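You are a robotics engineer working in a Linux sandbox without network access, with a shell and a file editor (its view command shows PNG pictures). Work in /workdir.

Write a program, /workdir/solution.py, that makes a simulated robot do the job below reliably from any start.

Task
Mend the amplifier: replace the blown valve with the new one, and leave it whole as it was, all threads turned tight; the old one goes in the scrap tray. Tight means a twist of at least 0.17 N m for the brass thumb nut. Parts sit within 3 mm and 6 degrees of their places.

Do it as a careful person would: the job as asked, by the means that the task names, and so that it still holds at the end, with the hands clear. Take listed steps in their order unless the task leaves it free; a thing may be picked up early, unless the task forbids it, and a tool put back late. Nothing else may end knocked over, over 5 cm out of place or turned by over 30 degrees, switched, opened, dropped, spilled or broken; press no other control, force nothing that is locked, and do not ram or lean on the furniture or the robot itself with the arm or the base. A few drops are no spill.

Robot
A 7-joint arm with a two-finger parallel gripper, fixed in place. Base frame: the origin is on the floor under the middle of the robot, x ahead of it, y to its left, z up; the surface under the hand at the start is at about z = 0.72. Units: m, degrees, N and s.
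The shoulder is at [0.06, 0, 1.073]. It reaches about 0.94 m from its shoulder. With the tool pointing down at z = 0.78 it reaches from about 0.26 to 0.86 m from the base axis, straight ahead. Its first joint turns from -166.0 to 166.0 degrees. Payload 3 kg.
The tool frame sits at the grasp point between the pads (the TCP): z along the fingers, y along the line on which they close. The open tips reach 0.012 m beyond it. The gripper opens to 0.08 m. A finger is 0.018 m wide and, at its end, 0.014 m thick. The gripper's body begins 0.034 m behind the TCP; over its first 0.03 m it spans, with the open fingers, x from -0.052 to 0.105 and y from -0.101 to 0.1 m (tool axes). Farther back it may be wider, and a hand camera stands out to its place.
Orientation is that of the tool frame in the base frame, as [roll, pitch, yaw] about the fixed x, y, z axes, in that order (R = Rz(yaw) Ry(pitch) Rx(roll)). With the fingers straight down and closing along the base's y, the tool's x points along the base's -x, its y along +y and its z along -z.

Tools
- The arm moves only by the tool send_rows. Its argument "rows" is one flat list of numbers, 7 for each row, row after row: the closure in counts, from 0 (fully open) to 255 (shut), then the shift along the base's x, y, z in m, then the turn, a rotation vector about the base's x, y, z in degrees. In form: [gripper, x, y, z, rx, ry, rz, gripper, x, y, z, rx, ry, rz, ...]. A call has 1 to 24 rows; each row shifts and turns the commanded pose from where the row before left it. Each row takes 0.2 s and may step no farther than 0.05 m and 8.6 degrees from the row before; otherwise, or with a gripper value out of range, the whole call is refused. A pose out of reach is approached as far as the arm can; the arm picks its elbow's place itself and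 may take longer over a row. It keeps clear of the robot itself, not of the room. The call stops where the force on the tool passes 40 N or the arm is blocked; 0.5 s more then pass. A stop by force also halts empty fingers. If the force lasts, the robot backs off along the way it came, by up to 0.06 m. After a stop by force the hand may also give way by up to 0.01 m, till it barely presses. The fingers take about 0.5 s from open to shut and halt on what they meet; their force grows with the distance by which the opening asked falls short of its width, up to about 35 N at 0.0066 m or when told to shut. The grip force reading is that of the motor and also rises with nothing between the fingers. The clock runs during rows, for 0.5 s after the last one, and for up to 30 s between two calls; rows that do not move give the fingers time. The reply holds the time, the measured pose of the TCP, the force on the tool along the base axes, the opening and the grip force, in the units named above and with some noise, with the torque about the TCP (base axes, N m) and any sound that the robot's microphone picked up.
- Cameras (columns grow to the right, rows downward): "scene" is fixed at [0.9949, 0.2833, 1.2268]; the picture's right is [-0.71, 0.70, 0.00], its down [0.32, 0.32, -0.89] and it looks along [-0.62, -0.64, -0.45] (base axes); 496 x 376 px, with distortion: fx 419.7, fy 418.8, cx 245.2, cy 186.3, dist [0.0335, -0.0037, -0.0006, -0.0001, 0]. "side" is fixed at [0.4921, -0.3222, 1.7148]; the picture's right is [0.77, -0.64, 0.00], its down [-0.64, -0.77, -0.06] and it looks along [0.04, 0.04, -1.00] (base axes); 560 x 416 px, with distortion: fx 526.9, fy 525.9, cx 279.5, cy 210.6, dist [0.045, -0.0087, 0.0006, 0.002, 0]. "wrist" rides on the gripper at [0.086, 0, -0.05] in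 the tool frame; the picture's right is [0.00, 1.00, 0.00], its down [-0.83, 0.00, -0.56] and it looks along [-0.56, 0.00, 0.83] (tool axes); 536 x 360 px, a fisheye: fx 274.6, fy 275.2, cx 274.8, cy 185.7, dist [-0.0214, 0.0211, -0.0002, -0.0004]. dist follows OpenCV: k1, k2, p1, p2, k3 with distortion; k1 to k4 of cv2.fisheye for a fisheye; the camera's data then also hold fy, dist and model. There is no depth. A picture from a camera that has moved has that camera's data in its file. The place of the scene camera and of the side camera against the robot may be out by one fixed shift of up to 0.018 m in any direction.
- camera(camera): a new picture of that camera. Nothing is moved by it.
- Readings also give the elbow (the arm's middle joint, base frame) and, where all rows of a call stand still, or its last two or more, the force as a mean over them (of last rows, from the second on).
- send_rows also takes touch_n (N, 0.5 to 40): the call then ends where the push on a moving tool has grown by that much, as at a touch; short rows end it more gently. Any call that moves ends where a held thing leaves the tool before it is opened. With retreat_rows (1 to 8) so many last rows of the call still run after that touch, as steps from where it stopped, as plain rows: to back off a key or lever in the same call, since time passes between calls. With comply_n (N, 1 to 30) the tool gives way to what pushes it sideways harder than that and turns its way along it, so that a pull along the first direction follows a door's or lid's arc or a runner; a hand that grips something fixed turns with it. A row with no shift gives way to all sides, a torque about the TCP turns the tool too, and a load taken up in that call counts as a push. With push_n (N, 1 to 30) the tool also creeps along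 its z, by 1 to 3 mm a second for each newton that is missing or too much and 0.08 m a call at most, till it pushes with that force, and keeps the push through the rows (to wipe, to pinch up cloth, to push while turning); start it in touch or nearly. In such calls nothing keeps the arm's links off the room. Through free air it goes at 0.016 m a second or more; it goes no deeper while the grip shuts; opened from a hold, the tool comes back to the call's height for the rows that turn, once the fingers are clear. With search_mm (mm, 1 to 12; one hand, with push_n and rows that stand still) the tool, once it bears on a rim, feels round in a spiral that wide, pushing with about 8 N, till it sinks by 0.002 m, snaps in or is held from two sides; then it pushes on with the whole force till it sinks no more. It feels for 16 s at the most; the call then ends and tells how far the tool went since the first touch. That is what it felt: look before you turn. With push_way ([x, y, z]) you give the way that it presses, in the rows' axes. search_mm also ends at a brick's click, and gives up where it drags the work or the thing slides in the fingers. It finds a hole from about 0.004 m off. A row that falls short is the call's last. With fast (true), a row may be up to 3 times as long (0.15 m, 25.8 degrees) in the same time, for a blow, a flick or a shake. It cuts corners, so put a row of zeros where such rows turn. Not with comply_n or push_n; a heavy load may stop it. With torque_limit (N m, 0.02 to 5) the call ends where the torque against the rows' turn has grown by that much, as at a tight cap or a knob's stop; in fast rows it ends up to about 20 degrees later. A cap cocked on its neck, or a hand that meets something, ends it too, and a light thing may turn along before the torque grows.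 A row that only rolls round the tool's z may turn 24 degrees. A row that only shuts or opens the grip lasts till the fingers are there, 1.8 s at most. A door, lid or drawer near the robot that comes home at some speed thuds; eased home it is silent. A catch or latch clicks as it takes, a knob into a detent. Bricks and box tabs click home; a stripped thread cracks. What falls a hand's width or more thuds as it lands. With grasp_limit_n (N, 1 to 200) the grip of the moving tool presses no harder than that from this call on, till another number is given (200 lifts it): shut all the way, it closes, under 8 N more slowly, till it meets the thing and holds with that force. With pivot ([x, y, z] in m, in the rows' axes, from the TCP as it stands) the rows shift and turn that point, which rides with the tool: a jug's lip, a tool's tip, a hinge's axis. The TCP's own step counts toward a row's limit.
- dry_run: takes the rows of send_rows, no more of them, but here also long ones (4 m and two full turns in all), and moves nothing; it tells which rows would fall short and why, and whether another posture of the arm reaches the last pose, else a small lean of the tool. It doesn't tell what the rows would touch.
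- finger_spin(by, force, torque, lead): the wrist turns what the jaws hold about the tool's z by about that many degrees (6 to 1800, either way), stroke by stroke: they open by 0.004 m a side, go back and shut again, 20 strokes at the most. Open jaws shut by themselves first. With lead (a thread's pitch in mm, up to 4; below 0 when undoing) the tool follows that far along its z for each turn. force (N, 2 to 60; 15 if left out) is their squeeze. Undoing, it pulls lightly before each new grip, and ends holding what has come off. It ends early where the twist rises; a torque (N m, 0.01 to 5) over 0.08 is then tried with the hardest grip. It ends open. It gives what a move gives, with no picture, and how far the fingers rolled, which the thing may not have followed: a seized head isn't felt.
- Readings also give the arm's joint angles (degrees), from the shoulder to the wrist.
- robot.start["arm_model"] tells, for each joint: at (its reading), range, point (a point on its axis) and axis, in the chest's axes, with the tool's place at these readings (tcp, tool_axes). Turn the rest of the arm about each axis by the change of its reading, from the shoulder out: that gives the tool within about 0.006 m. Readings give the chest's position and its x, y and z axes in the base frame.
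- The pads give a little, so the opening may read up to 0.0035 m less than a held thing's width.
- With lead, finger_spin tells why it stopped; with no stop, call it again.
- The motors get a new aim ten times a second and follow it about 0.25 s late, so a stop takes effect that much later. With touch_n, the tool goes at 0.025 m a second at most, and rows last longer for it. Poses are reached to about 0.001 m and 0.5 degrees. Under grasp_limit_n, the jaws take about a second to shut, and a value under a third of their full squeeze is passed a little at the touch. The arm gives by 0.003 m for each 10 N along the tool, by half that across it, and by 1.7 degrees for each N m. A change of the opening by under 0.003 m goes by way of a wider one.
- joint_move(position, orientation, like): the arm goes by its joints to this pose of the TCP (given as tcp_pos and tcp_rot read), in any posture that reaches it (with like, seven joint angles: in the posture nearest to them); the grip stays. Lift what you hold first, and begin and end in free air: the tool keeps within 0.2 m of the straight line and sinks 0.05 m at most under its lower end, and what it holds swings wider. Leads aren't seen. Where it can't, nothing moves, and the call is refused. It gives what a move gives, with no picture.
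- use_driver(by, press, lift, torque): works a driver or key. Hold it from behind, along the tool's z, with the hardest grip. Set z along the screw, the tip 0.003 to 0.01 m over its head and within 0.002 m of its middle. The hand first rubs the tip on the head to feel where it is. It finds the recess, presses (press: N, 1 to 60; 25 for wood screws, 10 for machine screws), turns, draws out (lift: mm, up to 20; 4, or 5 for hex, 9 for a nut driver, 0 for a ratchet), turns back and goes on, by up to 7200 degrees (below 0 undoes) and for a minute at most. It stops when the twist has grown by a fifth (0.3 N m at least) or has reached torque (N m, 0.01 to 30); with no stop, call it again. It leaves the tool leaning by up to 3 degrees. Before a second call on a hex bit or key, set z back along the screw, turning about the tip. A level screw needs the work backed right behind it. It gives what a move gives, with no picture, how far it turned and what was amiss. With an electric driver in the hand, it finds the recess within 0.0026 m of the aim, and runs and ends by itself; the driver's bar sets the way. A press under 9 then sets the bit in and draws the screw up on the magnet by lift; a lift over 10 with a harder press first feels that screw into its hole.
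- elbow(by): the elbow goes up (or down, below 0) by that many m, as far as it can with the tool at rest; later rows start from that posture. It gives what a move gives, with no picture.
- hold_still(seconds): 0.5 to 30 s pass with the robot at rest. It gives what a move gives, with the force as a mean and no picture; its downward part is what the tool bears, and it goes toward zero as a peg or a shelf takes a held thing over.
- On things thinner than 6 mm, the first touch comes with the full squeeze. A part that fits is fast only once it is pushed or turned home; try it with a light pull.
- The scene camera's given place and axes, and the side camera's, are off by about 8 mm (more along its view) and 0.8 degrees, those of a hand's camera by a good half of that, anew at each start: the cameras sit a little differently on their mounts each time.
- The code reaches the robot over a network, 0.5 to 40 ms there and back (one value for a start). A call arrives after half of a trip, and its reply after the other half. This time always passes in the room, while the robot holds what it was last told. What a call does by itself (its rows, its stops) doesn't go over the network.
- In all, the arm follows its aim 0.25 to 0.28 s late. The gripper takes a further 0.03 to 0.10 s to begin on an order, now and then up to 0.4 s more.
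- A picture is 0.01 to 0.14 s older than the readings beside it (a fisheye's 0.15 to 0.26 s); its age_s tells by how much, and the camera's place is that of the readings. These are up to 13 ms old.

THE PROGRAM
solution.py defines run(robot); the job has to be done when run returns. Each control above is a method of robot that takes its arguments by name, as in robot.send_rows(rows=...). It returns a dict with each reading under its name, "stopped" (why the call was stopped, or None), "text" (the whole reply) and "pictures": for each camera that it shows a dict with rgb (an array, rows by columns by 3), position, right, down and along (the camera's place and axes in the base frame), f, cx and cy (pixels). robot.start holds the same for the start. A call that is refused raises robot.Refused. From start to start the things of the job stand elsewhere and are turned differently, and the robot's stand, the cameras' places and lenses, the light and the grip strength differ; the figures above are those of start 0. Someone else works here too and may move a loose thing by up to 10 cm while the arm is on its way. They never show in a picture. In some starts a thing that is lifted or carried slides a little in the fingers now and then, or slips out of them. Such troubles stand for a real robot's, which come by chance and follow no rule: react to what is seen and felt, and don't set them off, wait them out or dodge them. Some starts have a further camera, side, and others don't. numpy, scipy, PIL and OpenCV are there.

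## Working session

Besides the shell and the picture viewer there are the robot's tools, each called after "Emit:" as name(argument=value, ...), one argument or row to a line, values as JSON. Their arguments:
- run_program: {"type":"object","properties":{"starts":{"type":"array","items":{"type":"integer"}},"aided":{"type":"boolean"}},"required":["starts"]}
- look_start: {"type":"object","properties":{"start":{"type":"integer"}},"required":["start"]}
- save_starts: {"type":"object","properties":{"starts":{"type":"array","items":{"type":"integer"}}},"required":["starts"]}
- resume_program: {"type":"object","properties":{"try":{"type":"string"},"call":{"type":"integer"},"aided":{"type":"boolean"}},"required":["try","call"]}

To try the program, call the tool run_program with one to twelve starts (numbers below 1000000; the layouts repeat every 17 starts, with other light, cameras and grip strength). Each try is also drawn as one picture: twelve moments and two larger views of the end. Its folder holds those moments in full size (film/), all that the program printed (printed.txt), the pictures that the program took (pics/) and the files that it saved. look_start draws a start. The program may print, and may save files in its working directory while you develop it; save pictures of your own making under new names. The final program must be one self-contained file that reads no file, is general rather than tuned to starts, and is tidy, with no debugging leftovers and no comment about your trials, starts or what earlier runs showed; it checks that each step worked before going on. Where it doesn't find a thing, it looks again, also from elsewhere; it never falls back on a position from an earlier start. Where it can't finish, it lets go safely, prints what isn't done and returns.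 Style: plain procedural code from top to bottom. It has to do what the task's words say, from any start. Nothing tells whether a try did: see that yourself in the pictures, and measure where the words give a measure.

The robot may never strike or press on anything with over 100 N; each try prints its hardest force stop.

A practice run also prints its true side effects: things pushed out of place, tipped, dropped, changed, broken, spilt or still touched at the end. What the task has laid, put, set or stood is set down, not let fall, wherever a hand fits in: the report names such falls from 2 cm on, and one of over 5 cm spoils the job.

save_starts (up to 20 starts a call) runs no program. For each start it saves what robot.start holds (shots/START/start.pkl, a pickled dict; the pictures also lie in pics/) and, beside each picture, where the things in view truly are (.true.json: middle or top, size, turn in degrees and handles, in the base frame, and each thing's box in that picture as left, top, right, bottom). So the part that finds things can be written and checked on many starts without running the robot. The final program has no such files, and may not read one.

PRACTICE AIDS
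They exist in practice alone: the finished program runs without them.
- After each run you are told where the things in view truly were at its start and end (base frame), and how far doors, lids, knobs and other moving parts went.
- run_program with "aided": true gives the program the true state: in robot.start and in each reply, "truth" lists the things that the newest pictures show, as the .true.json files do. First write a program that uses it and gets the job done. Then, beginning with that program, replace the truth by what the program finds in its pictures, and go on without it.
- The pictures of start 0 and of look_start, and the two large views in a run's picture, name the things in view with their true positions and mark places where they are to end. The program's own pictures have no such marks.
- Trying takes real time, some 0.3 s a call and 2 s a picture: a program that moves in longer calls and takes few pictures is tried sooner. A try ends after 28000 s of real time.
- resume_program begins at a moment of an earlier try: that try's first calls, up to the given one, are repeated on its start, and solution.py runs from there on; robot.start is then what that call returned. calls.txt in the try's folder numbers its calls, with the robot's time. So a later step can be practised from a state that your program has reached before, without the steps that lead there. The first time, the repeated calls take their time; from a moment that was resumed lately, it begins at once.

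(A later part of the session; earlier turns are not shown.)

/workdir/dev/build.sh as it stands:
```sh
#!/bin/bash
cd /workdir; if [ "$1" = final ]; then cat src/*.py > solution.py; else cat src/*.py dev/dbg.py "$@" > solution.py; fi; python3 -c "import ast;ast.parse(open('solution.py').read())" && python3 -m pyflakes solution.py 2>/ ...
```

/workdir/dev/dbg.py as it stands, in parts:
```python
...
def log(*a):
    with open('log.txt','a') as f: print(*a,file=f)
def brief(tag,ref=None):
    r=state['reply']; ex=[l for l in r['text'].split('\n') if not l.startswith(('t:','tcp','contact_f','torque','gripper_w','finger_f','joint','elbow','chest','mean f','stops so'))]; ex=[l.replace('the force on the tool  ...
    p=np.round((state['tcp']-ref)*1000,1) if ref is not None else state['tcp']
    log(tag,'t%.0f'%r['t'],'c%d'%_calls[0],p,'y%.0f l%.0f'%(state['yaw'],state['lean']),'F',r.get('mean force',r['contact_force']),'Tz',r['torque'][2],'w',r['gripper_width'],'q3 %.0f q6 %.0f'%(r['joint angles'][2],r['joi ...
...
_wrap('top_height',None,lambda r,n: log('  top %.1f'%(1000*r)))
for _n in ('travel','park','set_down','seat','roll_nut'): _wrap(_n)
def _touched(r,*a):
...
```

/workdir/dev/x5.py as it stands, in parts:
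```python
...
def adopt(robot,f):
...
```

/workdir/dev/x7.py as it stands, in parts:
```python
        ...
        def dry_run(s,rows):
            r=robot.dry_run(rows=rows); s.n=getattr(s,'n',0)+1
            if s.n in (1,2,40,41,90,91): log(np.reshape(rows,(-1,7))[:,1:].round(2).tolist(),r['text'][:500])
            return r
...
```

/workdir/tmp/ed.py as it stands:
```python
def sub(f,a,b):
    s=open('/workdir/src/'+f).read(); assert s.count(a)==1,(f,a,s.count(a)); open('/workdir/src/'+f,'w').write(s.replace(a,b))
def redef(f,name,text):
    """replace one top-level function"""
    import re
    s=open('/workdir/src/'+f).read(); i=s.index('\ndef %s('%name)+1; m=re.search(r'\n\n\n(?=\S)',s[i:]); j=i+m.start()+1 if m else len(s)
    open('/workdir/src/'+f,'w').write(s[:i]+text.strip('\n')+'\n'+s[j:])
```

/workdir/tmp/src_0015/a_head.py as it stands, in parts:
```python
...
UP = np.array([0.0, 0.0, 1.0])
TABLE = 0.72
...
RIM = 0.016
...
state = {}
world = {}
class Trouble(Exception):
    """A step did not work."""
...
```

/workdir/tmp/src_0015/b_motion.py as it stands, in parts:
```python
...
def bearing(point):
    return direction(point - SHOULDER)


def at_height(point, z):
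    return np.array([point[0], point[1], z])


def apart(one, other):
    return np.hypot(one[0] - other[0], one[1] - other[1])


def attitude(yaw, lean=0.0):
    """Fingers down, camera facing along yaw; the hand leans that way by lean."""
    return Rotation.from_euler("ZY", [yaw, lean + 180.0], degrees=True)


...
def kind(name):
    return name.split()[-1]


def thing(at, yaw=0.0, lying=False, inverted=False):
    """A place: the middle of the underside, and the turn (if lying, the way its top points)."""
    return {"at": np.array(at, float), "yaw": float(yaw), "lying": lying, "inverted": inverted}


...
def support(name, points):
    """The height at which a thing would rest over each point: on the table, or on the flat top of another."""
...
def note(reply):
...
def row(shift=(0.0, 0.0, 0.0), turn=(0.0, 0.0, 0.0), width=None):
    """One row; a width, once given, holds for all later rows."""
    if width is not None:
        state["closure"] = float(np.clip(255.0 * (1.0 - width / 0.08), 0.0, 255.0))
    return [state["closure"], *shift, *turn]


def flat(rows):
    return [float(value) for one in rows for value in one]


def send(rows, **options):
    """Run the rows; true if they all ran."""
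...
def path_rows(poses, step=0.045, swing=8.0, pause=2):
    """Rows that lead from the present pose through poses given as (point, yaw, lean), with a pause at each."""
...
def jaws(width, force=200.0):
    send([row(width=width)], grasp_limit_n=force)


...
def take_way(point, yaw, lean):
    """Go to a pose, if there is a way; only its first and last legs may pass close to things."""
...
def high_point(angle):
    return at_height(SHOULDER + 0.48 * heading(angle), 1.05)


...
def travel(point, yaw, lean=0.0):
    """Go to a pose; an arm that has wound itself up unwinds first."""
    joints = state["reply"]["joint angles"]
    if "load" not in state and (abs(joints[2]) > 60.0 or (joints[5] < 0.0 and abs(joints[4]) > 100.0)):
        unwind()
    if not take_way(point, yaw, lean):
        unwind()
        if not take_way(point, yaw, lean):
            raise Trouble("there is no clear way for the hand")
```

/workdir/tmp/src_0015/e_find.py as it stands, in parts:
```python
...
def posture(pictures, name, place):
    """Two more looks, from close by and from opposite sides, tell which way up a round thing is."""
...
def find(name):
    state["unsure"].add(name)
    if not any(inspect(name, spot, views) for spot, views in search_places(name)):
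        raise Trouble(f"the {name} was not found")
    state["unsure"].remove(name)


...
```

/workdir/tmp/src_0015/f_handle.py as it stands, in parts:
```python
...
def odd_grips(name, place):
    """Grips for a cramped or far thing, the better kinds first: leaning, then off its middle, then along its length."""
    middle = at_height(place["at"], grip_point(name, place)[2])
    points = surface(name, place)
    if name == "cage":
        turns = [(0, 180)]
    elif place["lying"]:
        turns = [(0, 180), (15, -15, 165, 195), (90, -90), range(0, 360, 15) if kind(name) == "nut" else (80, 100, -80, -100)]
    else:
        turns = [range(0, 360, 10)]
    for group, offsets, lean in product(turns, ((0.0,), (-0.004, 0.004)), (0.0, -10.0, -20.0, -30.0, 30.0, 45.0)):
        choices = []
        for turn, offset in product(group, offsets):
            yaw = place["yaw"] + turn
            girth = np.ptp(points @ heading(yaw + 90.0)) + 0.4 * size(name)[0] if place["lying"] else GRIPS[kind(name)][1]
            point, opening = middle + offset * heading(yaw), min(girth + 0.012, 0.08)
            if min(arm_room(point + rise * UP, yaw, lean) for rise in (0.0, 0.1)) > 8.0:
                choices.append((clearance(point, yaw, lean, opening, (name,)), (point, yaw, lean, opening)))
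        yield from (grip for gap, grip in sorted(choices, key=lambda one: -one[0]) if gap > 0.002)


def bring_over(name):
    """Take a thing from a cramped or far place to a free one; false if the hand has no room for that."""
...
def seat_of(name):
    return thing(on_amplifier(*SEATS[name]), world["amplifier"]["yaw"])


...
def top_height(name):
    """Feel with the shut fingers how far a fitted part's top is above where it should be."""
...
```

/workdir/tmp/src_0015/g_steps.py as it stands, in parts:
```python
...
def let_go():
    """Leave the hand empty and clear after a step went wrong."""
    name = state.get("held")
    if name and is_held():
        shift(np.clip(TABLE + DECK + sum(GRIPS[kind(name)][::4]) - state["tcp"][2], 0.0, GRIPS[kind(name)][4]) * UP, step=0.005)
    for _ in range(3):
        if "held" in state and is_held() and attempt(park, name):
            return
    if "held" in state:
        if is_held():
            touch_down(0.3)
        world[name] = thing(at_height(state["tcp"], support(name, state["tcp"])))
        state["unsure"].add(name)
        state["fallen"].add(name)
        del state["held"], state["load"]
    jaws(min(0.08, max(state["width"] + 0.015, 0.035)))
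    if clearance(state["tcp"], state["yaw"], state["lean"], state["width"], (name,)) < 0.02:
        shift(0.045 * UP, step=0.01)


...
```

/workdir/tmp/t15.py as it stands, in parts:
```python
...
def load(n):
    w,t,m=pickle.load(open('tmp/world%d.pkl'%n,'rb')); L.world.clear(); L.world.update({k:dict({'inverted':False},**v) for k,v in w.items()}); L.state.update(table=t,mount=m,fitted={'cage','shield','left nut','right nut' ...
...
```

```bash
cd /workdir && python3 - <<'E'
import re,itertools
L=open('runs/045_start45/calls.txt').read().split('\n')
print(L[:5])
k=[(l.split()[1] if len(l.split())>1 else '') for l in L]
from collections import Counter
print(Counter(re.sub(r'[^a-z_]','',l)[:20] for l in L).most_common(6))
runs=[(key,list(g)) for key,g in itertools.groupby(L,lambda l:'dry' in l)]
for key,g in runs:
    if key and len(g)>3: print(len(g),g[0][:80])
E
sed -n 28,105p runs/045_start45/log.txt | cut -c1-170
```

```text
['1 0.0 s camera', '2 0.1 s dry_run', '3 2.1 s send_rows', '4 2.1 s camera', '5 2.2 s dry_run']
[('ssend_rows', 501), ('sdry_run', 492), ('scamera', 46), ('sjoint_move', 2), ('', 1)]
80 150 227.9 s dry_run
358 238 247.8 s dry_run
  nut_room [-26.  68.  27.  63.]
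  confirm amplifier w014 0.66 near 0.66 at 0.0 e 0.5 -28.4 y-0.4 
  grasped t156 c89 [-0.2  0.9  0.1] y27 l-26 F [-0.39, 1.44, 0.45] Tz 0.03 w 0.024 q3 -24 q6 -22 
  regrip t205 c115 [-0.3  0.   0.1] y68 l-26 F [-1.59, 0.53, 0.11] Tz 0.02 w 0.0233 q3 1 q6 -20 
  force [-2.2   0.96  0.14]
  force [-3.03  1.77 -7.11]
  regrip t222 c129 [0.1 0.1 0.2] y68 l-26 F [0.0, 0.14, 0.51] Tz 0.0 w 0.0232 q3 3 q6 -19 
  force [0.19 0.24 0.05]
  force [-0.06 -0.36 -0.36]
  lifted t228 c134 [0.491  0.28   0.8322] y68 l-26 F [-0.4, 0.3, -0.5] Tz 0.01 w 0.0232 q3 -7 q6 -25 
  release (0.5681 0.1519 0.720 y68.0) t245 c141 [0.  0.  4.4] y68 l-26 F [-0.6, -0.3, -0.1] Tz -0.01 w 0.0232 q3 9 q6 -24 ['row 23: touch']
== take_off cage t248 c143 real 412
  amp w016 (0.5178 0.3808 0.720 y254.9) 0.69 e 0.7 -29.0 y-0.1
  confirm amplifier w017 0.33 near 0.39 at 1.5 e 0.7 -29.0 y-0.1 
  grasped t294 c157 [-0.4 -0.   0.3] y75 l-0 F [-0.26, -0.15, 0.52] Tz -0.01 w 0.0518 q3 46 q6 43 
  lifted t298 c159 [0.5174 0.3805 0.9365] y75 l-0 F [0.4, 0.0, -1.7] Tz -0.01 w 0.0518 q3 57 q6 52 
  release (0.6690 0.0706 0.720 y74.8) t313 c166 [0.  0.  0.9] y75 l-0 F [-0.8, 0.0, -1.8] Tz 0.0 w 0.0518 q3 40 q6 42 ['row 4: touch']
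== take_off shield t316 c168 real 645
  amp w019 (0.5189 0.3808 0.720 y254.9) 0.69 e 0.5 -28.0 y-0.1
  confirm amplifier w020 0.50 near 0.60 at 1.5 e 0.5 -28.0 y-0.1 
   send t341 c181 [0.5303 0.4239 0.8169] y215 l0 F [-0.82, 1.48, -0.1] Tz 0.0 w 0.0303 q3 63 q6 60 ['heard: pop']
  grasped t341 c182 [-0.   0.6 -0.1] y215 l0 F [-0.82, 1.48, -0.1] Tz 0.0 w 0.0303 q3 63 q6 60 ['heard: pop']
  lifted t344 c184 [0.5295 0.4238 0.8865] y215 l0 F [0.2, -0.3, -0.3] Tz -0.01 w 0.0303 q3 69 q6 65 
  release (0.1485 0.5320 0.720 y215.1) t361 c192 [ 0.   0.  -0.3] y215 l-0 F [0.6, -0.1, -0.3] Tz 0.0 w 0.0303 q3 59 q6 49 ['row 2: touch']
== scrap blown valve t363 c194 real 704
  amp w022 (0.5188 0.3806 0.720 y255.1) 0.70 e 0.6 -28.0 y0.1
  confirm amplifier w023 0.49 near 0.65 at 1.5 e 0.6 -28.0 y0.1 
  grasped t398 c209 [-0.8  0.2 -0.3] y225 l0 F [-0.95, 0.39, 0.03] Tz -0.02 w 0.0209 q3 47 q6 48 
   send t400 c209 [0.5302 0.4228 0.8335] y225 l0 F [0.3, 0.0, -0.3] Tz -0.03 w 0.0209 q3 50 q6 50 ['heard: pop']
  lifted t401 c211 [0.5299 0.4238 0.853 ] y225 l0 F [0.3, 0.5, 0.5] Tz -0.01 w 0.0209 q3 52 q6 51 
  confirm tray w024 0.71 near 0.73 at 3.4 e 2.1 -1.1 tz 0.724 tilt 0 ty -104.0 held e 0.1 0.1 tz 0.823 tilt 1 ty 48.0 foot z 0.795
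  release (0.8031 0.2489 0.724 y18.6) t421 c221 [0.  0.  2.7] y19 l0 F [0.4, -0.1, -0.5] Tz 0.0 w 0.0211 q3 10 q6 59 ['row 24: touch']
  confirm tray w025 0.75 near 0.76 at 1.5 e 2.1 -1.1 tz 0.724 tilt 0 ty -104.0 
== put_on new valve t423 c224 real 770
  amp w027 (0.5185 0.3806 0.720 y255.1) 0.70 e 0.8 -28.2 y0.1
  confirm new valve w028 0.58 near 0.58 at 0.0 e 0.7 -0.3 tz 0.748 tilt 0 ty -67.0 
  grasped t441 c235 [-0.4 -0.1  0. ] y0 l-0 F [0.08, -0.03, 0.16] Tz 0.01 w 0.0207 q3 12 q6 24 
  lifted t444 c237 [0.3748 0.4612 0.8054] y0 l-0 F [-0.7, -0.8, -0.9] Tz -0.02 w 0.0207 q3 16 q6 28 
  confirm amplifier w029 0.62 near 0.66 at 1.5 e 0.8 -28.2 y0.1 held e -1.4 -1.1 tz 0.834 tilt 0 ty 162.0 foot z 0.808
   hop True x -0.2 y -1.7 z 8.8 [-1.3, -0.6, 0.3] [0.04, 0.06, 0.0]
   hop True x -1.2 y -1.3 z 4.6 [-1.0, -1.0, 1.4] [0.02, 0.01, -0.03]
   send t477 c256 [0.5305 0.426  0.8113] y225 l0 F [-2.72, -1.12, 15.55] Tz 0.01 w 0.0214 q3 45 q6 47 ['heard: snap']
  release (0.5299 0.4231 0.769 y255.1) t477 c257 [ 0.6  2.9 -1.7] y225 l0 F [-2.72, -1.12, 15.55] Tz 0.01 w 0.0214 q3 45 q6 47 ['heard: snap']
  top 0.2
== put_on shield t489 c264 real 851
  amp w031 (0.5186 0.3807 0.720 y255.1) 0.75 e 0.6 -28.3 y0.1
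  confirm shield w032 0.56 near 0.56 at 0.0 e 1.5 1.0 tz 0.751 tilt 0 ty -105.0 
  grasped t519 c280 [ 0.4  0.2 -0.3] y215 l0 F [0.15, 0.06, -0.09] Tz -0.01 w 0.0305 q3 48 q6 39 
  lifted t522 c282 [0.1494 0.5319 0.8393] y215 l0 F [-0.5, -0.8, -0.4] Tz -0.02 w 0.0305 q3 59 q6 44 
  confirm amplifier w033 0.61 near 0.64 at 1.5 e 0.6 -28.3 y0.1 held e 0.9 0.5 tz 0.870 tilt 0 ty -105.0 foot z 0.839
   hop True x 0.4 y 1.0 z 16.1 [-0.1, -0.3, 0.8] [-0.02, 0.0, -0.02]
   hop True x -0.0 y -0.6 z 15.8 [0.1, -0.4, 0.6] [0.01, 0.02, -0.02]
   hop True x -1.1 y -0.4 z 15.9 [-0.4, -0.1, 0.5] [-0.01, -0.02, -0.02]
   hop True x 0.9 y 0.1 z 15.9 [0.5, 0.4, 0.0] [0.02, 0.01, -0.01]
   hop True x -0.9 y 0.2 z 15.9 [0.4, 0.2, 0.2] [0.0, -0.04, 0.01]
   hop True x 2.1 y 0.2 z 15.7 [-0.5, -0.5, 0.1] [-0.01, 0.0, 0.03]
   hop True x 1.2 y -2.1 z 15.8 [0.0, -0.3, -0.8] [-0.05, 0.03, 0.0]
   hop True x 1.5 y 1.1 z 16.0 [-0.3, 1.0, -0.1] [0.06, 0.03, 0.01]
   hop True x -2.6 y 0.9 z 16.0 [0.8, -0.5, 0.8] [-0.04, 0.02, 0.04]
   send t598 c354 [0.5296 0.4248 0.8165] y215 l-0 F [-0.5, -3.2, -0.6] Tz 0.01 w 0.0305 q3 50 q6 50 ['heard: snap', 'row 19: touch']
   hop True x 0.1 y -1.4 z -0.2 [-0.5, -3.2, -0.6] [0.04, -0.05, 0.01]
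  release (0.5299 0.4233 0.768 y255.1) t598 c356 [-0.9  1.1 -0.2] y215 l-0 F [-0.5, -3.2, -0.6] Tz 0.01 w 0.0305 q3 50 q6 50 ['heard: snap', 'row 19: touch']
  top -0.3
== put_on cage t608 c363 real 992
  amp w035 (0.5185 0.3806 0.720 y255.0) 0.74 e 0.7 -28.3 y0.0
  confirm cage w036 0.35 near 0.66 at 2.1 e 3.0 -2.4 tz 0.764 tilt 0 ty -105.0 
  grasped t633 c377 [ 0.2 -0.2  0. ] y75 l0 F [-0.01, -0.03, 0.25] Tz 0.03 w 0.0518 q3 28 q6 36 
  lifted t637 c379 [0.6694 0.0712 0.8874] y75 l-0 F [1.4, -0.4, -1.5] Tz 0.0 w 0.0518 q3 34 q6 45 
   hop True x 0.2 y 0.3 z 15.8 [0.1, 0.8, -1.5] [-0.04, 0.0, -0.01]
   send t664 c394 [0.5176 0.3806 0.8401] y75 l2 F [-0.96, -1.04, 0.91] Tz 0.02 w 0.0518 q3 36 q6 43 ['the tool went since the first touch: [-0.0006, -0.0001, -0.0153]', '
  release (0.5185 0.3806 0.768 y255.0) t664 c394 [-1.7 -2.5  0.1] y75 l2 F [-0.96, -1.04, 0.91] Tz 0.02 w 0.0518 q3 36 q6 43 ['the tool went since the first touch: [-0.00
  top -0.0
== put_on_nut left nut t674 c401 real 1067
  amp w038 (0.5185 0.3808 0.720 y255.0) 0.72 e 0.6 -28.3 y0.0
  nut_room [ 38. 115.  97. 133.]
  confirm left nut w039 0.64 near 0.73 at 2.1 e 0.0 1.0 tz 0.727 tilt 0 ty 23.0 
  grasped t698 c417 [-0.5 -0.   0.1] y-65 l38 F [-0.23, 0.17, 0.16] Tz -0.01 w 0.0244 q3 30 q6 31 
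  lifted t701 c419 [0.4878 0.1715 0.7715] y-65 l38 F [0.7, 0.7, -0.7] Tz 0.0 w 0.0244 q3 31 q6 34 
```

```bash
cd /workdir && sed -n '145,150p;228,240p;594,606p' runs/045_start45/calls.txt | tr '\n' ';'; echo; cat dev/x5.py; ls runs/045_start45/ | head -5; grep -n "joint_move" runs/045_start*/calls.txt | cut -c1-80; for d in runs/045_*; do echo $d $(grep -c dry_run $d/calls.txt); done
```

```text
145 222.7 s send_rows;146 223.9 s send_rows;147 225.0 s send_rows;148 226.9 s send_rows;149 227.9 s send_rows;150 227.9 s dry_run;228 232.4 s dry_run;229 232.4 s dry_run;230 236.4 s send_rows;231 237.3 s send_rows;232 238.2 s send_rows;233 239.2 s send_rows;234 240.1 s send_rows;235 245.3 s send_rows;236 246.4 s send_rows;237 247.8 s send_rows;238 247.8 s dry_run;239 247.9 s dry_run;240 247.9 s dry_run;594 267.1 s dry_run;595 267.2 s dry_run;596 270.5 s send_rows;597 273.1 s joint_move;598 273.2 s dry_run;599 275.5 s send_rows;600 275.5 s camera;601 275.8 s dry_run;602 277.9 s send_rows;603 277.9 s camera;604 278.2 s dry_run;605 283.6 s send_rows;606 284.5 s send_rows;
# deliberately tip parts all the way round, with pictures at each stage (practice only)
import pickle
def adopt(robot,f):
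    s=pickle.load(open(f,'rb')); state.clear(); world.clear()
    state.update(robot=robot,closure=0.0,mount=s['mount'],unsure=set(),fallen=set(),doubted={},rolled=Counter(),knocks=Counter(),fitted=set(s['extra']['fitted']),tint=s['extra']['tint'],t0=time.time())
    world.update({k:dict({'inverted':False},**v) for k,v in s['world'].items()}); note(robot.start); row(width=state['width'])
    d=f[:-8]; pics=[]
    keep=dict(state)
    for i in range(1,7):
        q=pickle.load(open(d+'w%03d.pkl'%i,'rb')); state.update(tcp=q['p'],turn=Rotation.from_matrix(q['R']),width=q['width']); pics.append(prepared(q['pic']))
    map_table(pics); note(robot.start)
calls.txt
film
film.png
log.txt
pics
runs/045_start28/calls.txt:629:629 305.6 s joint_move
runs/045_start28/calls.txt:685:685 396.6 s joint_move
runs/045_start45/calls.txt:597:597 273.1 s joint_move
runs/045_start45/calls.txt:658:658 371.3 s joint_move
runs/045_start58/calls.txt:268:268 424.2 s joint_move
runs/045_start16 47
runs/045_start28 487
runs/045_start32 59
runs/045_start34 47
runs/045_start45 492
runs/045_start47 54
runs/045_start48 54
runs/045_start58 58
```

```bash
cd /workdir && cat > tmp/x8_body.py <<'E'
def run(robot):
    adopt(robot,'/workdir/runs/045_start45/w015.pkl')
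    state['fitted']={'cage','shield','blown valve'}
    world['right nut']=thing((0.5681,0.1519,0.72),68)
    log(robot.start['text'])
    def dry(way,tag):
        r=robot.dry_run(rows=flat(path_rows(way,0.3,40.0,0))); log(tag,' | '.join(r['text'].split('\n'))[:420])
    p,y,l=state['tcp'],state['yaw'],state['lean']
    for dz in (0.0,0.03,0.06,0.1):
        for lean in (l,-18,-10,0):
            dry([(p+dz*UP,y,lean)],'dz %.2f lean %.0f'%(dz,lean))
    a=bearing(p)
    dry([(p+.05*UP,y,l),(high_point(a),a,0)],'high0')
    dry([(p+.05*UP,y,0),(high_point(a),a,0)],'high0 eased')
    dry([(p+.05*UP,a,l),(high_point(a),a,0)],'high0 turned')
E
cat dev/x5.py tmp/x8_body.py > dev/x8.py; dev/build.sh dev/x8.py
```

```text
(no output)
```

Emit:
resume_program(
  try="045_start45",
  call=237,
  aided=true,
)

```text
start 45: the program ran to its end; ended at 248 s after 19 calls; force stops 0; side effects: none; picture: runs/046_start45/film.png
truly, at the start (base frame, m): practice amplifier middle [0.546, 0.374, 0.775], turned -105.0 degrees; valve cage middle [0.517, 0.382, 0.812], turned -105.0 degrees; tall output valve middle [0.516, 0.378, 0.807], turned -105.0 degrees; tall output valve middle [0.505, 0.339, 0.807], turned -105.0 degrees; new valve middle [0.375, 0.462, 0.748], turned -67.0 degrees; valve shield middle [0.528, 0.424, 0.799], turned -105.0 degrees; brass thumb nut middle [0.545, 0.484, 0.777], turned -105.0 degrees; brass thumb nut middle [0.489, 0.28, 0.777], turned -105.0 degrees; blown valve middle [0.528, 0.424, 0.797], turned -105.0 degrees; scrap tray top [0.823, 0.276, 0.724], turned -104.0 degrees
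truly, at the end (base frame, m): practice amplifier middle [0.546, 0.374, 0.775], turned -105.0 degrees; valve cage middle [0.517, 0.382, 0.812], turned -105.0 degrees; tall output valve middle [0.516, 0.378, 0.807], turned -105.0 degrees; tall output valve middle [0.505, 0.339, 0.807], turned -105.0 degrees; new valve middle [0.375, 0.462, 0.748], turned -67.0 degrees; valve shield middle [0.528, 0.424, 0.799], turned -105.0 degrees; brass thumb nut middle [0.488, 0.171, 0.727], turned 23.0 degrees; brass thumb nut middle [0.568, 0.151, 0.727], turned 140.0 degrees; blown valve middle [0.528, 0.424, 0.797], turned -105.0 degrees; scrap tray top [0.823, 0.276, 0.724], turned -104.0 degrees; scrap tray middle [0.823, 0.276, 0.734], turned -104.0 degrees; spare valve holder middle [0.467, 0.581, 0.733], turned -61.0 degrees
```

```bash
cd /workdir && cut -c1-330 runs/046_start45/log.txt
```

```text
t: 247.8
tcp_pos: [0.5674, 0.1517, 0.785]
tcp_rot: [-180.0, 25.9, -112.1]
contact_force: [1.1, -0.4, 0.4]
torque: [-0.01, -0.01, 0.04]
gripper_width: 0.0399
finger_force: 0.1
joint angles: [-3.9, 43.1, 6.1, 106.6, -134.0, -27.9, 71.6]
elbow: [0.3369, -0.0093, 1.2488]
joints allow a turn about the tool's z of: [60.0, -300.0]
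chest position: [0.0, -0.0001, 1.0729]
chest axes: [[1.0, 0.0, 0.0], [0.0, 1.0, 0.0], [0.0, 0.0, 1.0]]
dz 0.00 lean -26 every row is in reach
dz 0.00 lean -18 every row is in reach
dz 0.00 lean -10 every row is in reach
dz 0.00 lean 0 would fall short: row 1 (row 1: joint 5, 6 at its end (1 is at the shoulder); short by 0.001 m and 12.0 degrees; another posture of the arm reaches the last pose)
dz 0.03 lean -26 every row is in reach
dz 0.03 lean -18 every row is in reach
dz 0.03 lean -10 would fall short: row 1 (row 1: joint 5, 6 at its end (1 is at the shoulder); short by 0.01 m and 5.0 degrees; another posture of the arm reaches the last pose)
dz 0.03 lean 0 would fall short: row 1 (row 1: joint 5, 6 at its end (1 is at the shoulder); short by 0.017 m and 13.0 degrees; another posture of the arm reaches the last pose)
dz 0.06 lean -26 every row is in reach
dz 0.06 lean -18 would fall short: row 1 (row 1: joint 5, 6 at its end (1 is at the shoulder); short by 0.008 m and 1.0 degrees; another posture of the arm reaches the last pose)
dz 0.06 lean -10 would fall short: row 1 (row 1: joint 5, 6 at its end (1 is at the shoulder); short by 0.026 m and 7.0 degrees; another posture of the arm reaches the last pose)
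dz 0.06 lean 0 would fall short: row 1 (row 1: joint 5, 6 at its end (1 is at the shoulder); short by 0.036 m and 16.0 degrees; another posture of the arm reaches the last pose)
dz 0.10 lean -26 every row is in reach
dz 0.10 lean -18 would fall short: row 1 (row 1: joint 5, 6 at its end (1 is at the shoulder); short by 0.035 m and 3.0 degrees; another posture of the arm reaches the last pose)
dz 0.10 lean -10 would fall short: row 1 (row 1: joint 5, 6 at its end (1 is at the shoulder); short by 0.052 m and 8.0 degrees; another posture of the arm reaches the last pose)
dz 0.10 lean 0 would fall short: row 1 (row 1: joint 5, 6 at its end (1 is at the shoulder); short by 0.065 m and 17.0 degrees; another posture of the arm reaches the last pose)
high0 would fall short: row 2, 3 (row 2: joint 6, 7 at its end (1 is at the shoulder); short by 0.052 m and 13.0 degrees; another posture of the arm reaches the last pose)
high0 eased would fall short: row 1, 2, 3 (row 1: joint 5, 6 at its end (1 is at the shoulder); short by 0.03 m and 15.0 degrees; another posture of the arm reaches the last pose)
high0 turned every row is in reach
```

```bash
cd /workdir && cat tmp/mock2.py | head -60; python3 - <<'E'
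import json,glob,numpy as np
for s in range(17):
    T=[]
    for f in glob.glob(f'shots/{s}/**/*.true.json',recursive=True):
        d=json.load(open(f)); T+=d if isinstance(d,list) else d.get('things',[])
    c=[t for t in T if t['name']=='valve cage']
    if not c: print(s,'?'); continue
    c=c[0]; p=np.array(c['centre']); b=np.degrees(np.arctan2(p[1],p[0]-.06)); 
    print(s,'r %.2f b %.0f rel %.0f'%(np.hypot(p[0]-.06,p[1]),b,(c['yaw']-b+180)%360-180),end=' | ')
E
```

```text
# the kinematic mock on randomly perturbed layouts
import sys,io,contextlib; sys.path.insert(0,'tmp')
src=open('tmp/mock.py').read(); head,body=src.split('for d in FULL:')
exec(head)
def perturb(rng):
    base=dict(L.world); grid,room=L.state['table']; rim=None
    top=cv2.convexHull(grid[room>.03][:,:2].astype(np.float32))
    for _ in range(2000):
        W={}
        for k,v in base.items():
            if k in L.SEATS and k!='new valve': continue
            W[k]=L.thing(v['at']+np.r_[rng.normal(0,.03,2),0],v['yaw']+rng.uniform(-25,25),v['lying'])
        W['new valve']=L.thing([*W['new valve']['at'][:2],.72],rng.uniform(0,360),rng.random()<.3)
        ok=all(L.distance_to(a,W[a],L.surface(b,W[b])).min()>.025 and L.distance_to(b,W[b],L.surface(a,W[a])).min()>.025 for a in W for b in W if a<b)
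        ok=ok and L.apart(W['tray']['at'],L.SHOULDER)<.85 and .35<L.apart(W['new valve']['at'],L.SHOULDER)<.80 and .47<L.apart(W['amplifier']['at'],L.SHOULDER)<.76
        if ok: break
    L.world.clear(); L.world.update(W); L.set_amplifier(W['amplifier'])
    room=100*0+0.01*__import__('scipy.ndimage').ndimage.distance_transform_edt(cv2.fillConvexPoly(np.zeros(room.shape,np.uint8),((top[:,0]-grid[0,0,:2])/.01).astype(np.int32)[:,::-1].copy(),1))+.02
    L.state['table']=(grid,room)
    a=W['amplifier']; v=W['new valve']
    return 'amp r%.2f rel %.0f valve r%.2f %s rel %.0f tray r%.2f'%(L.apart(a['at'],L.SHOULDER),L.wrap(a['yaw']-L.bearing(a['at'])),L.apart(v['at'],L.SHOULDER),'L'*v['lying'],L.wrap(v['yaw']-L.bearing(v['at'])),L.apart(W['tray']['at'],L.SHOULDER))
body=body.replace("    if len(sys.argv)>1 and str(num(d)) not in sys.argv[1:]: continue\n","    d=FULL[seed%17]; info=[]\n").replace("def survey(_): load(num(d))","def survey(_): load(num(d)); info.append(perturb(np.random.default_rng(seed)))")
body=body[:body.index('    L.run(m)')]+"""    buf=io.StringIO()
    with contextlib.redirect_stdout(buf): L.run(m)
    txt=buf.getvalue().strip().split('\\n'); print(seed,info[0],'t%.0f'%m.t,'OK' if len(txt)==1 else ('ok ' if 'mended' in txt[-1] else 'FAIL ')+' | '.join(sorted(set(txt[:-1]))),flush=True)
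"""
exec('for seed in '+sys.argv[1]+':'+body)
0 r 0.58 b -24 rel -52 | 1 r 0.56 b 40 rel -38 | 2 r 0.62 b 27 rel -114 | 3 r 0.70 b 45 rel -103 | 4 r 0.68 b 29 rel -115 | 5 r 0.49 b -84 rel -31 | 6 r 0.64 b 23 rel -69 | 7 r 0.64 b -9 rel -97 | 8 r 0.60 b -15 rel -119 | 9 r 0.57 b -22 rel -78 | 10 r 0.58 b 38 rel -107 | 11 r 0.60 b 40 rel -145 | 12 r 0.62 b 38 rel -35 | 13 r 0.74 b 36 rel -95 | 14 r 0.64 b 68 rel -66 | 15 r 0.75 b 30 rel -119 | 16 r 0.60 b 26 rel -49 | 
```

```bash
cd /workdir && python3 - <<'E'
import sys; sys.path.insert(0,'tmp')
from ed import *
redef('b_motion.py','unwind','''def wrist_flipped():
    joints = state["reply"]["joint angles"]
    return joints[5] < 0.0 and abs(joints[4]) > 100.0


def unwind():
    """Take the hand high over the table, and there bring the arm back to its plain posture."""
    angle = bearing(state["tcp"])
    if any(take_way(high_point(angle), angle, lean) for lean in sorted((-50.0, -35.0, -20.0, 0.0), reverse=not wrist_flipped())):
        note(state["robot"].joint_move(position=high_point(angle).tolist(), orientation=attitude(angle).as_euler("xyz", degrees=True).tolist(),
                                       like=[float(angle), -10.0, 0.0, 125.0, 0.0, 60.0, -45.0]))
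''')
sub('b_motion.py','''    joints = state["reply"]["joint angles"]
    if "load" not in state and (abs(joints[2]) > 60.0 or (joints[5] < 0.0 and abs(joints[4]) > 100.0)):''','''    if "load" not in state and (abs(state["reply"]["joint angles"][2]) > 60.0 or wrist_flipped()):''')
sub('f_handle.py','''    if name == "cage":
        turns = [(0, 180)]
''','''    leans = (0.0, -10.0, -20.0) if name == "cage" else (0.0, -10.0, -20.0, -30.0, 30.0, 45.0)
    if name == "cage":
        turns = [(0,), (180,)]
''')
sub('f_handle.py','''((0.0,), (-0.004, 0.004)), (0.0, -10.0, -20.0, -30.0, 30.0, 45.0)):''','''((0.0,), (-0.004, 0.004)), leans):''')
redef('f_handle.py','gather','''def feel_on_seat(name):
    """A part that slipped over its seat may have dropped back onto it, or onto its rim."""
    at = seat_of(name)["at"]
    if kind(name) != "nut" and name in world and apart(world[name]["at"], at) < 0.02:
        height = top_height(name)
        if -0.003 < height < RIM + 0.004:
            world[name]["at"] = at + height * UP
            state["unsure"].remove(name)


def gather():
    """Find whatever may have tumbled, and get it off the amplifier."""
    for name in sorted(state["fallen"]):
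        if name in state["unsure"]:
            feel_on_seat(name)
        if name in state["unsure"]:
            find(name)
        if world[name]["at"][2] < TABLE + 0.03:
            state["fallen"].remove(name)
        else:
            bring_over(name)
''')
sub('g_steps.py','''thing(at_height(state["tcp"], support(name, state["tcp"])))''','''thing(at_height(state["tcp"], support(name, state["tcp"])), state["yaw"] - state["twist"])''')
E
cat > dev/x9.py <<'E'
# practice only: let go of parts on purpose, to try the recovery
PLANS={0:{('left nut','lift',1):.025,('cage','lift',1):.035,('shield','lift',1):.035,('blown valve','lift',1):.03},
       1:{('right nut','lift',1):.025,('cage','down',1):0,('shield','down',1):0,('blown valve','down',1):0,('new valve','lift',1):.03,('shield','lift',2):.035,('cage','lift',2):.04},
       2:{('new valve','over',1):0,('shield','over',1):0,('cage','over',1):0,('left nut','over',1):0,('right nut','over',1):0},
       3:{('cage','lift',1):.09,('shield','lift',1):.065,('right nut','lift',1):.034,('left nut','lift',1):.034}}
_seen=Counter()
def _drop(tag):
    log('## DROP',tag); jaws(min(.08,state['width']+.014)); send([row()]*2); shift(.004*UP); jaws(0.0); brief('  dropped')
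def _due(phase):
    name=state.get('held'); _seen[name,phase]+=1
    return state['plan'].get((name,phase,_seen[name,phase]))
_shift9=shift
def shift(by,*a,**k):
    r=_shift9(by,*a,**k)
    if _stack and _stack[-1].startswith('lift') and abs(by[2]-.02)<1e-9 and k.get('step')==.003:
        h=_due('lift')
        if h is not None:
            _shift9((h-.02)*UP,step=.01); _drop('lift '+state['held']); return False
    return r
_travel9=travel
def travel(*a,**k):
    r=_travel9(*a,**k)
    if 'held' in state and _stack:
        phase={'set_down':'down','seat':'over'}.get(_stack[-1].split(':')[0])
        if phase and _due(phase) is not None:
            _drop(phase+' '+state['held']); raise Trouble('the hand was stopped on its way')
    return r
_survey9=survey
def survey(n):
    _survey9(n)
    import os,re
    a=world['amplifier']['at']
    state['plan']=PLANS[int(round(1e3*abs(state['robot'].start['pictures']['scene']['f'])))%4 if PICK is None else PICK]
    log('plan',state['plan'])
PICK=None
E
python3 - <<'E'
import pickle,glob
for s in range(17,49):
    try: p=pickle.load(open(f'/workdir/shots/{s}/start.pkl','rb')); print(s,int(round(1e3*abs(p['pictures']['scene']['f'])))%4,end='; ')
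    except Exception as e: pass
for s in range(17):
    p=pickle.load(open(f'/workdir/shots/{s}/start.pkl','rb')); print(s,int(round(1e3*abs(p['pictures']['scene']['f'])))%4,p['pictures']['scene']['f'],end='; ')
E
```

```text
0 0 419.7; 1 0 506.3; 2 0 464.3; 3 0 489.9; 4 0 443.2; 5 0 506.3; 6 0 488.7; 7 0 506.3; 8 0 368.1; 9 0 406.6; 10 0 506.3; 11 0 462.8; 12 0 381.9; 13 0 506.3; 14 0 506.3; 15 0 506.3; 16 0 481.8; 
```

```bash
cd /workdir && python3 - <<'E'
import json,glob,numpy as np
A=[]
for s in range(17):
    T=[]
    for f in glob.glob(f'shots/{s}/**/*.true.json',recursive=True):
        d=json.load(open(f)); T+=d if isinstance(d,list) else d.get('things',[])
    A.append([t for t in T if t['name']=='valve cage'][0]['centre'][:2])
s=open('dev/x9.py').read()
s=s[:s.index('    import os,re')]+'''    a=world['amplifier']['at'][:2]
    state['plan']=PLANS[int(np.linalg.norm(np.array(%s)-a,axis=1).argmin())%%4]
    log('plan',state['plan'])
'''%A
open('dev/x9.py','w').write(s)
E
sed -i "s/for _n in ('travel','park','set_down','seat','roll_nut'): _wrap(_n)/for _n in ('travel','park','set_down','seat','roll_nut','feel_on_seat'): _wrap(_n)/" dev/dbg.py; dev/build.sh dev/x9.py; tail -8 dev/x9.py | cut -c1-200
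```

```text
            _drop(phase+' '+state['held']); raise Trouble('the hand was stopped on its way')
    return r
_survey9=survey
def survey(n):
    _survey9(n)
    a=world['amplifier']['at'][:2]
    state['plan']=PLANS[int(np.linalg.norm(np.array([[0.592, -0.238], [0.492, 0.359], [0.614, 0.284], [0.552, 0.496], [0.654, 0.332], [0.107, -0.484], [0.646, 0.246], [0.69, -0.099], [0.641, -0.152], 
    log('plan',state['plan'])
```

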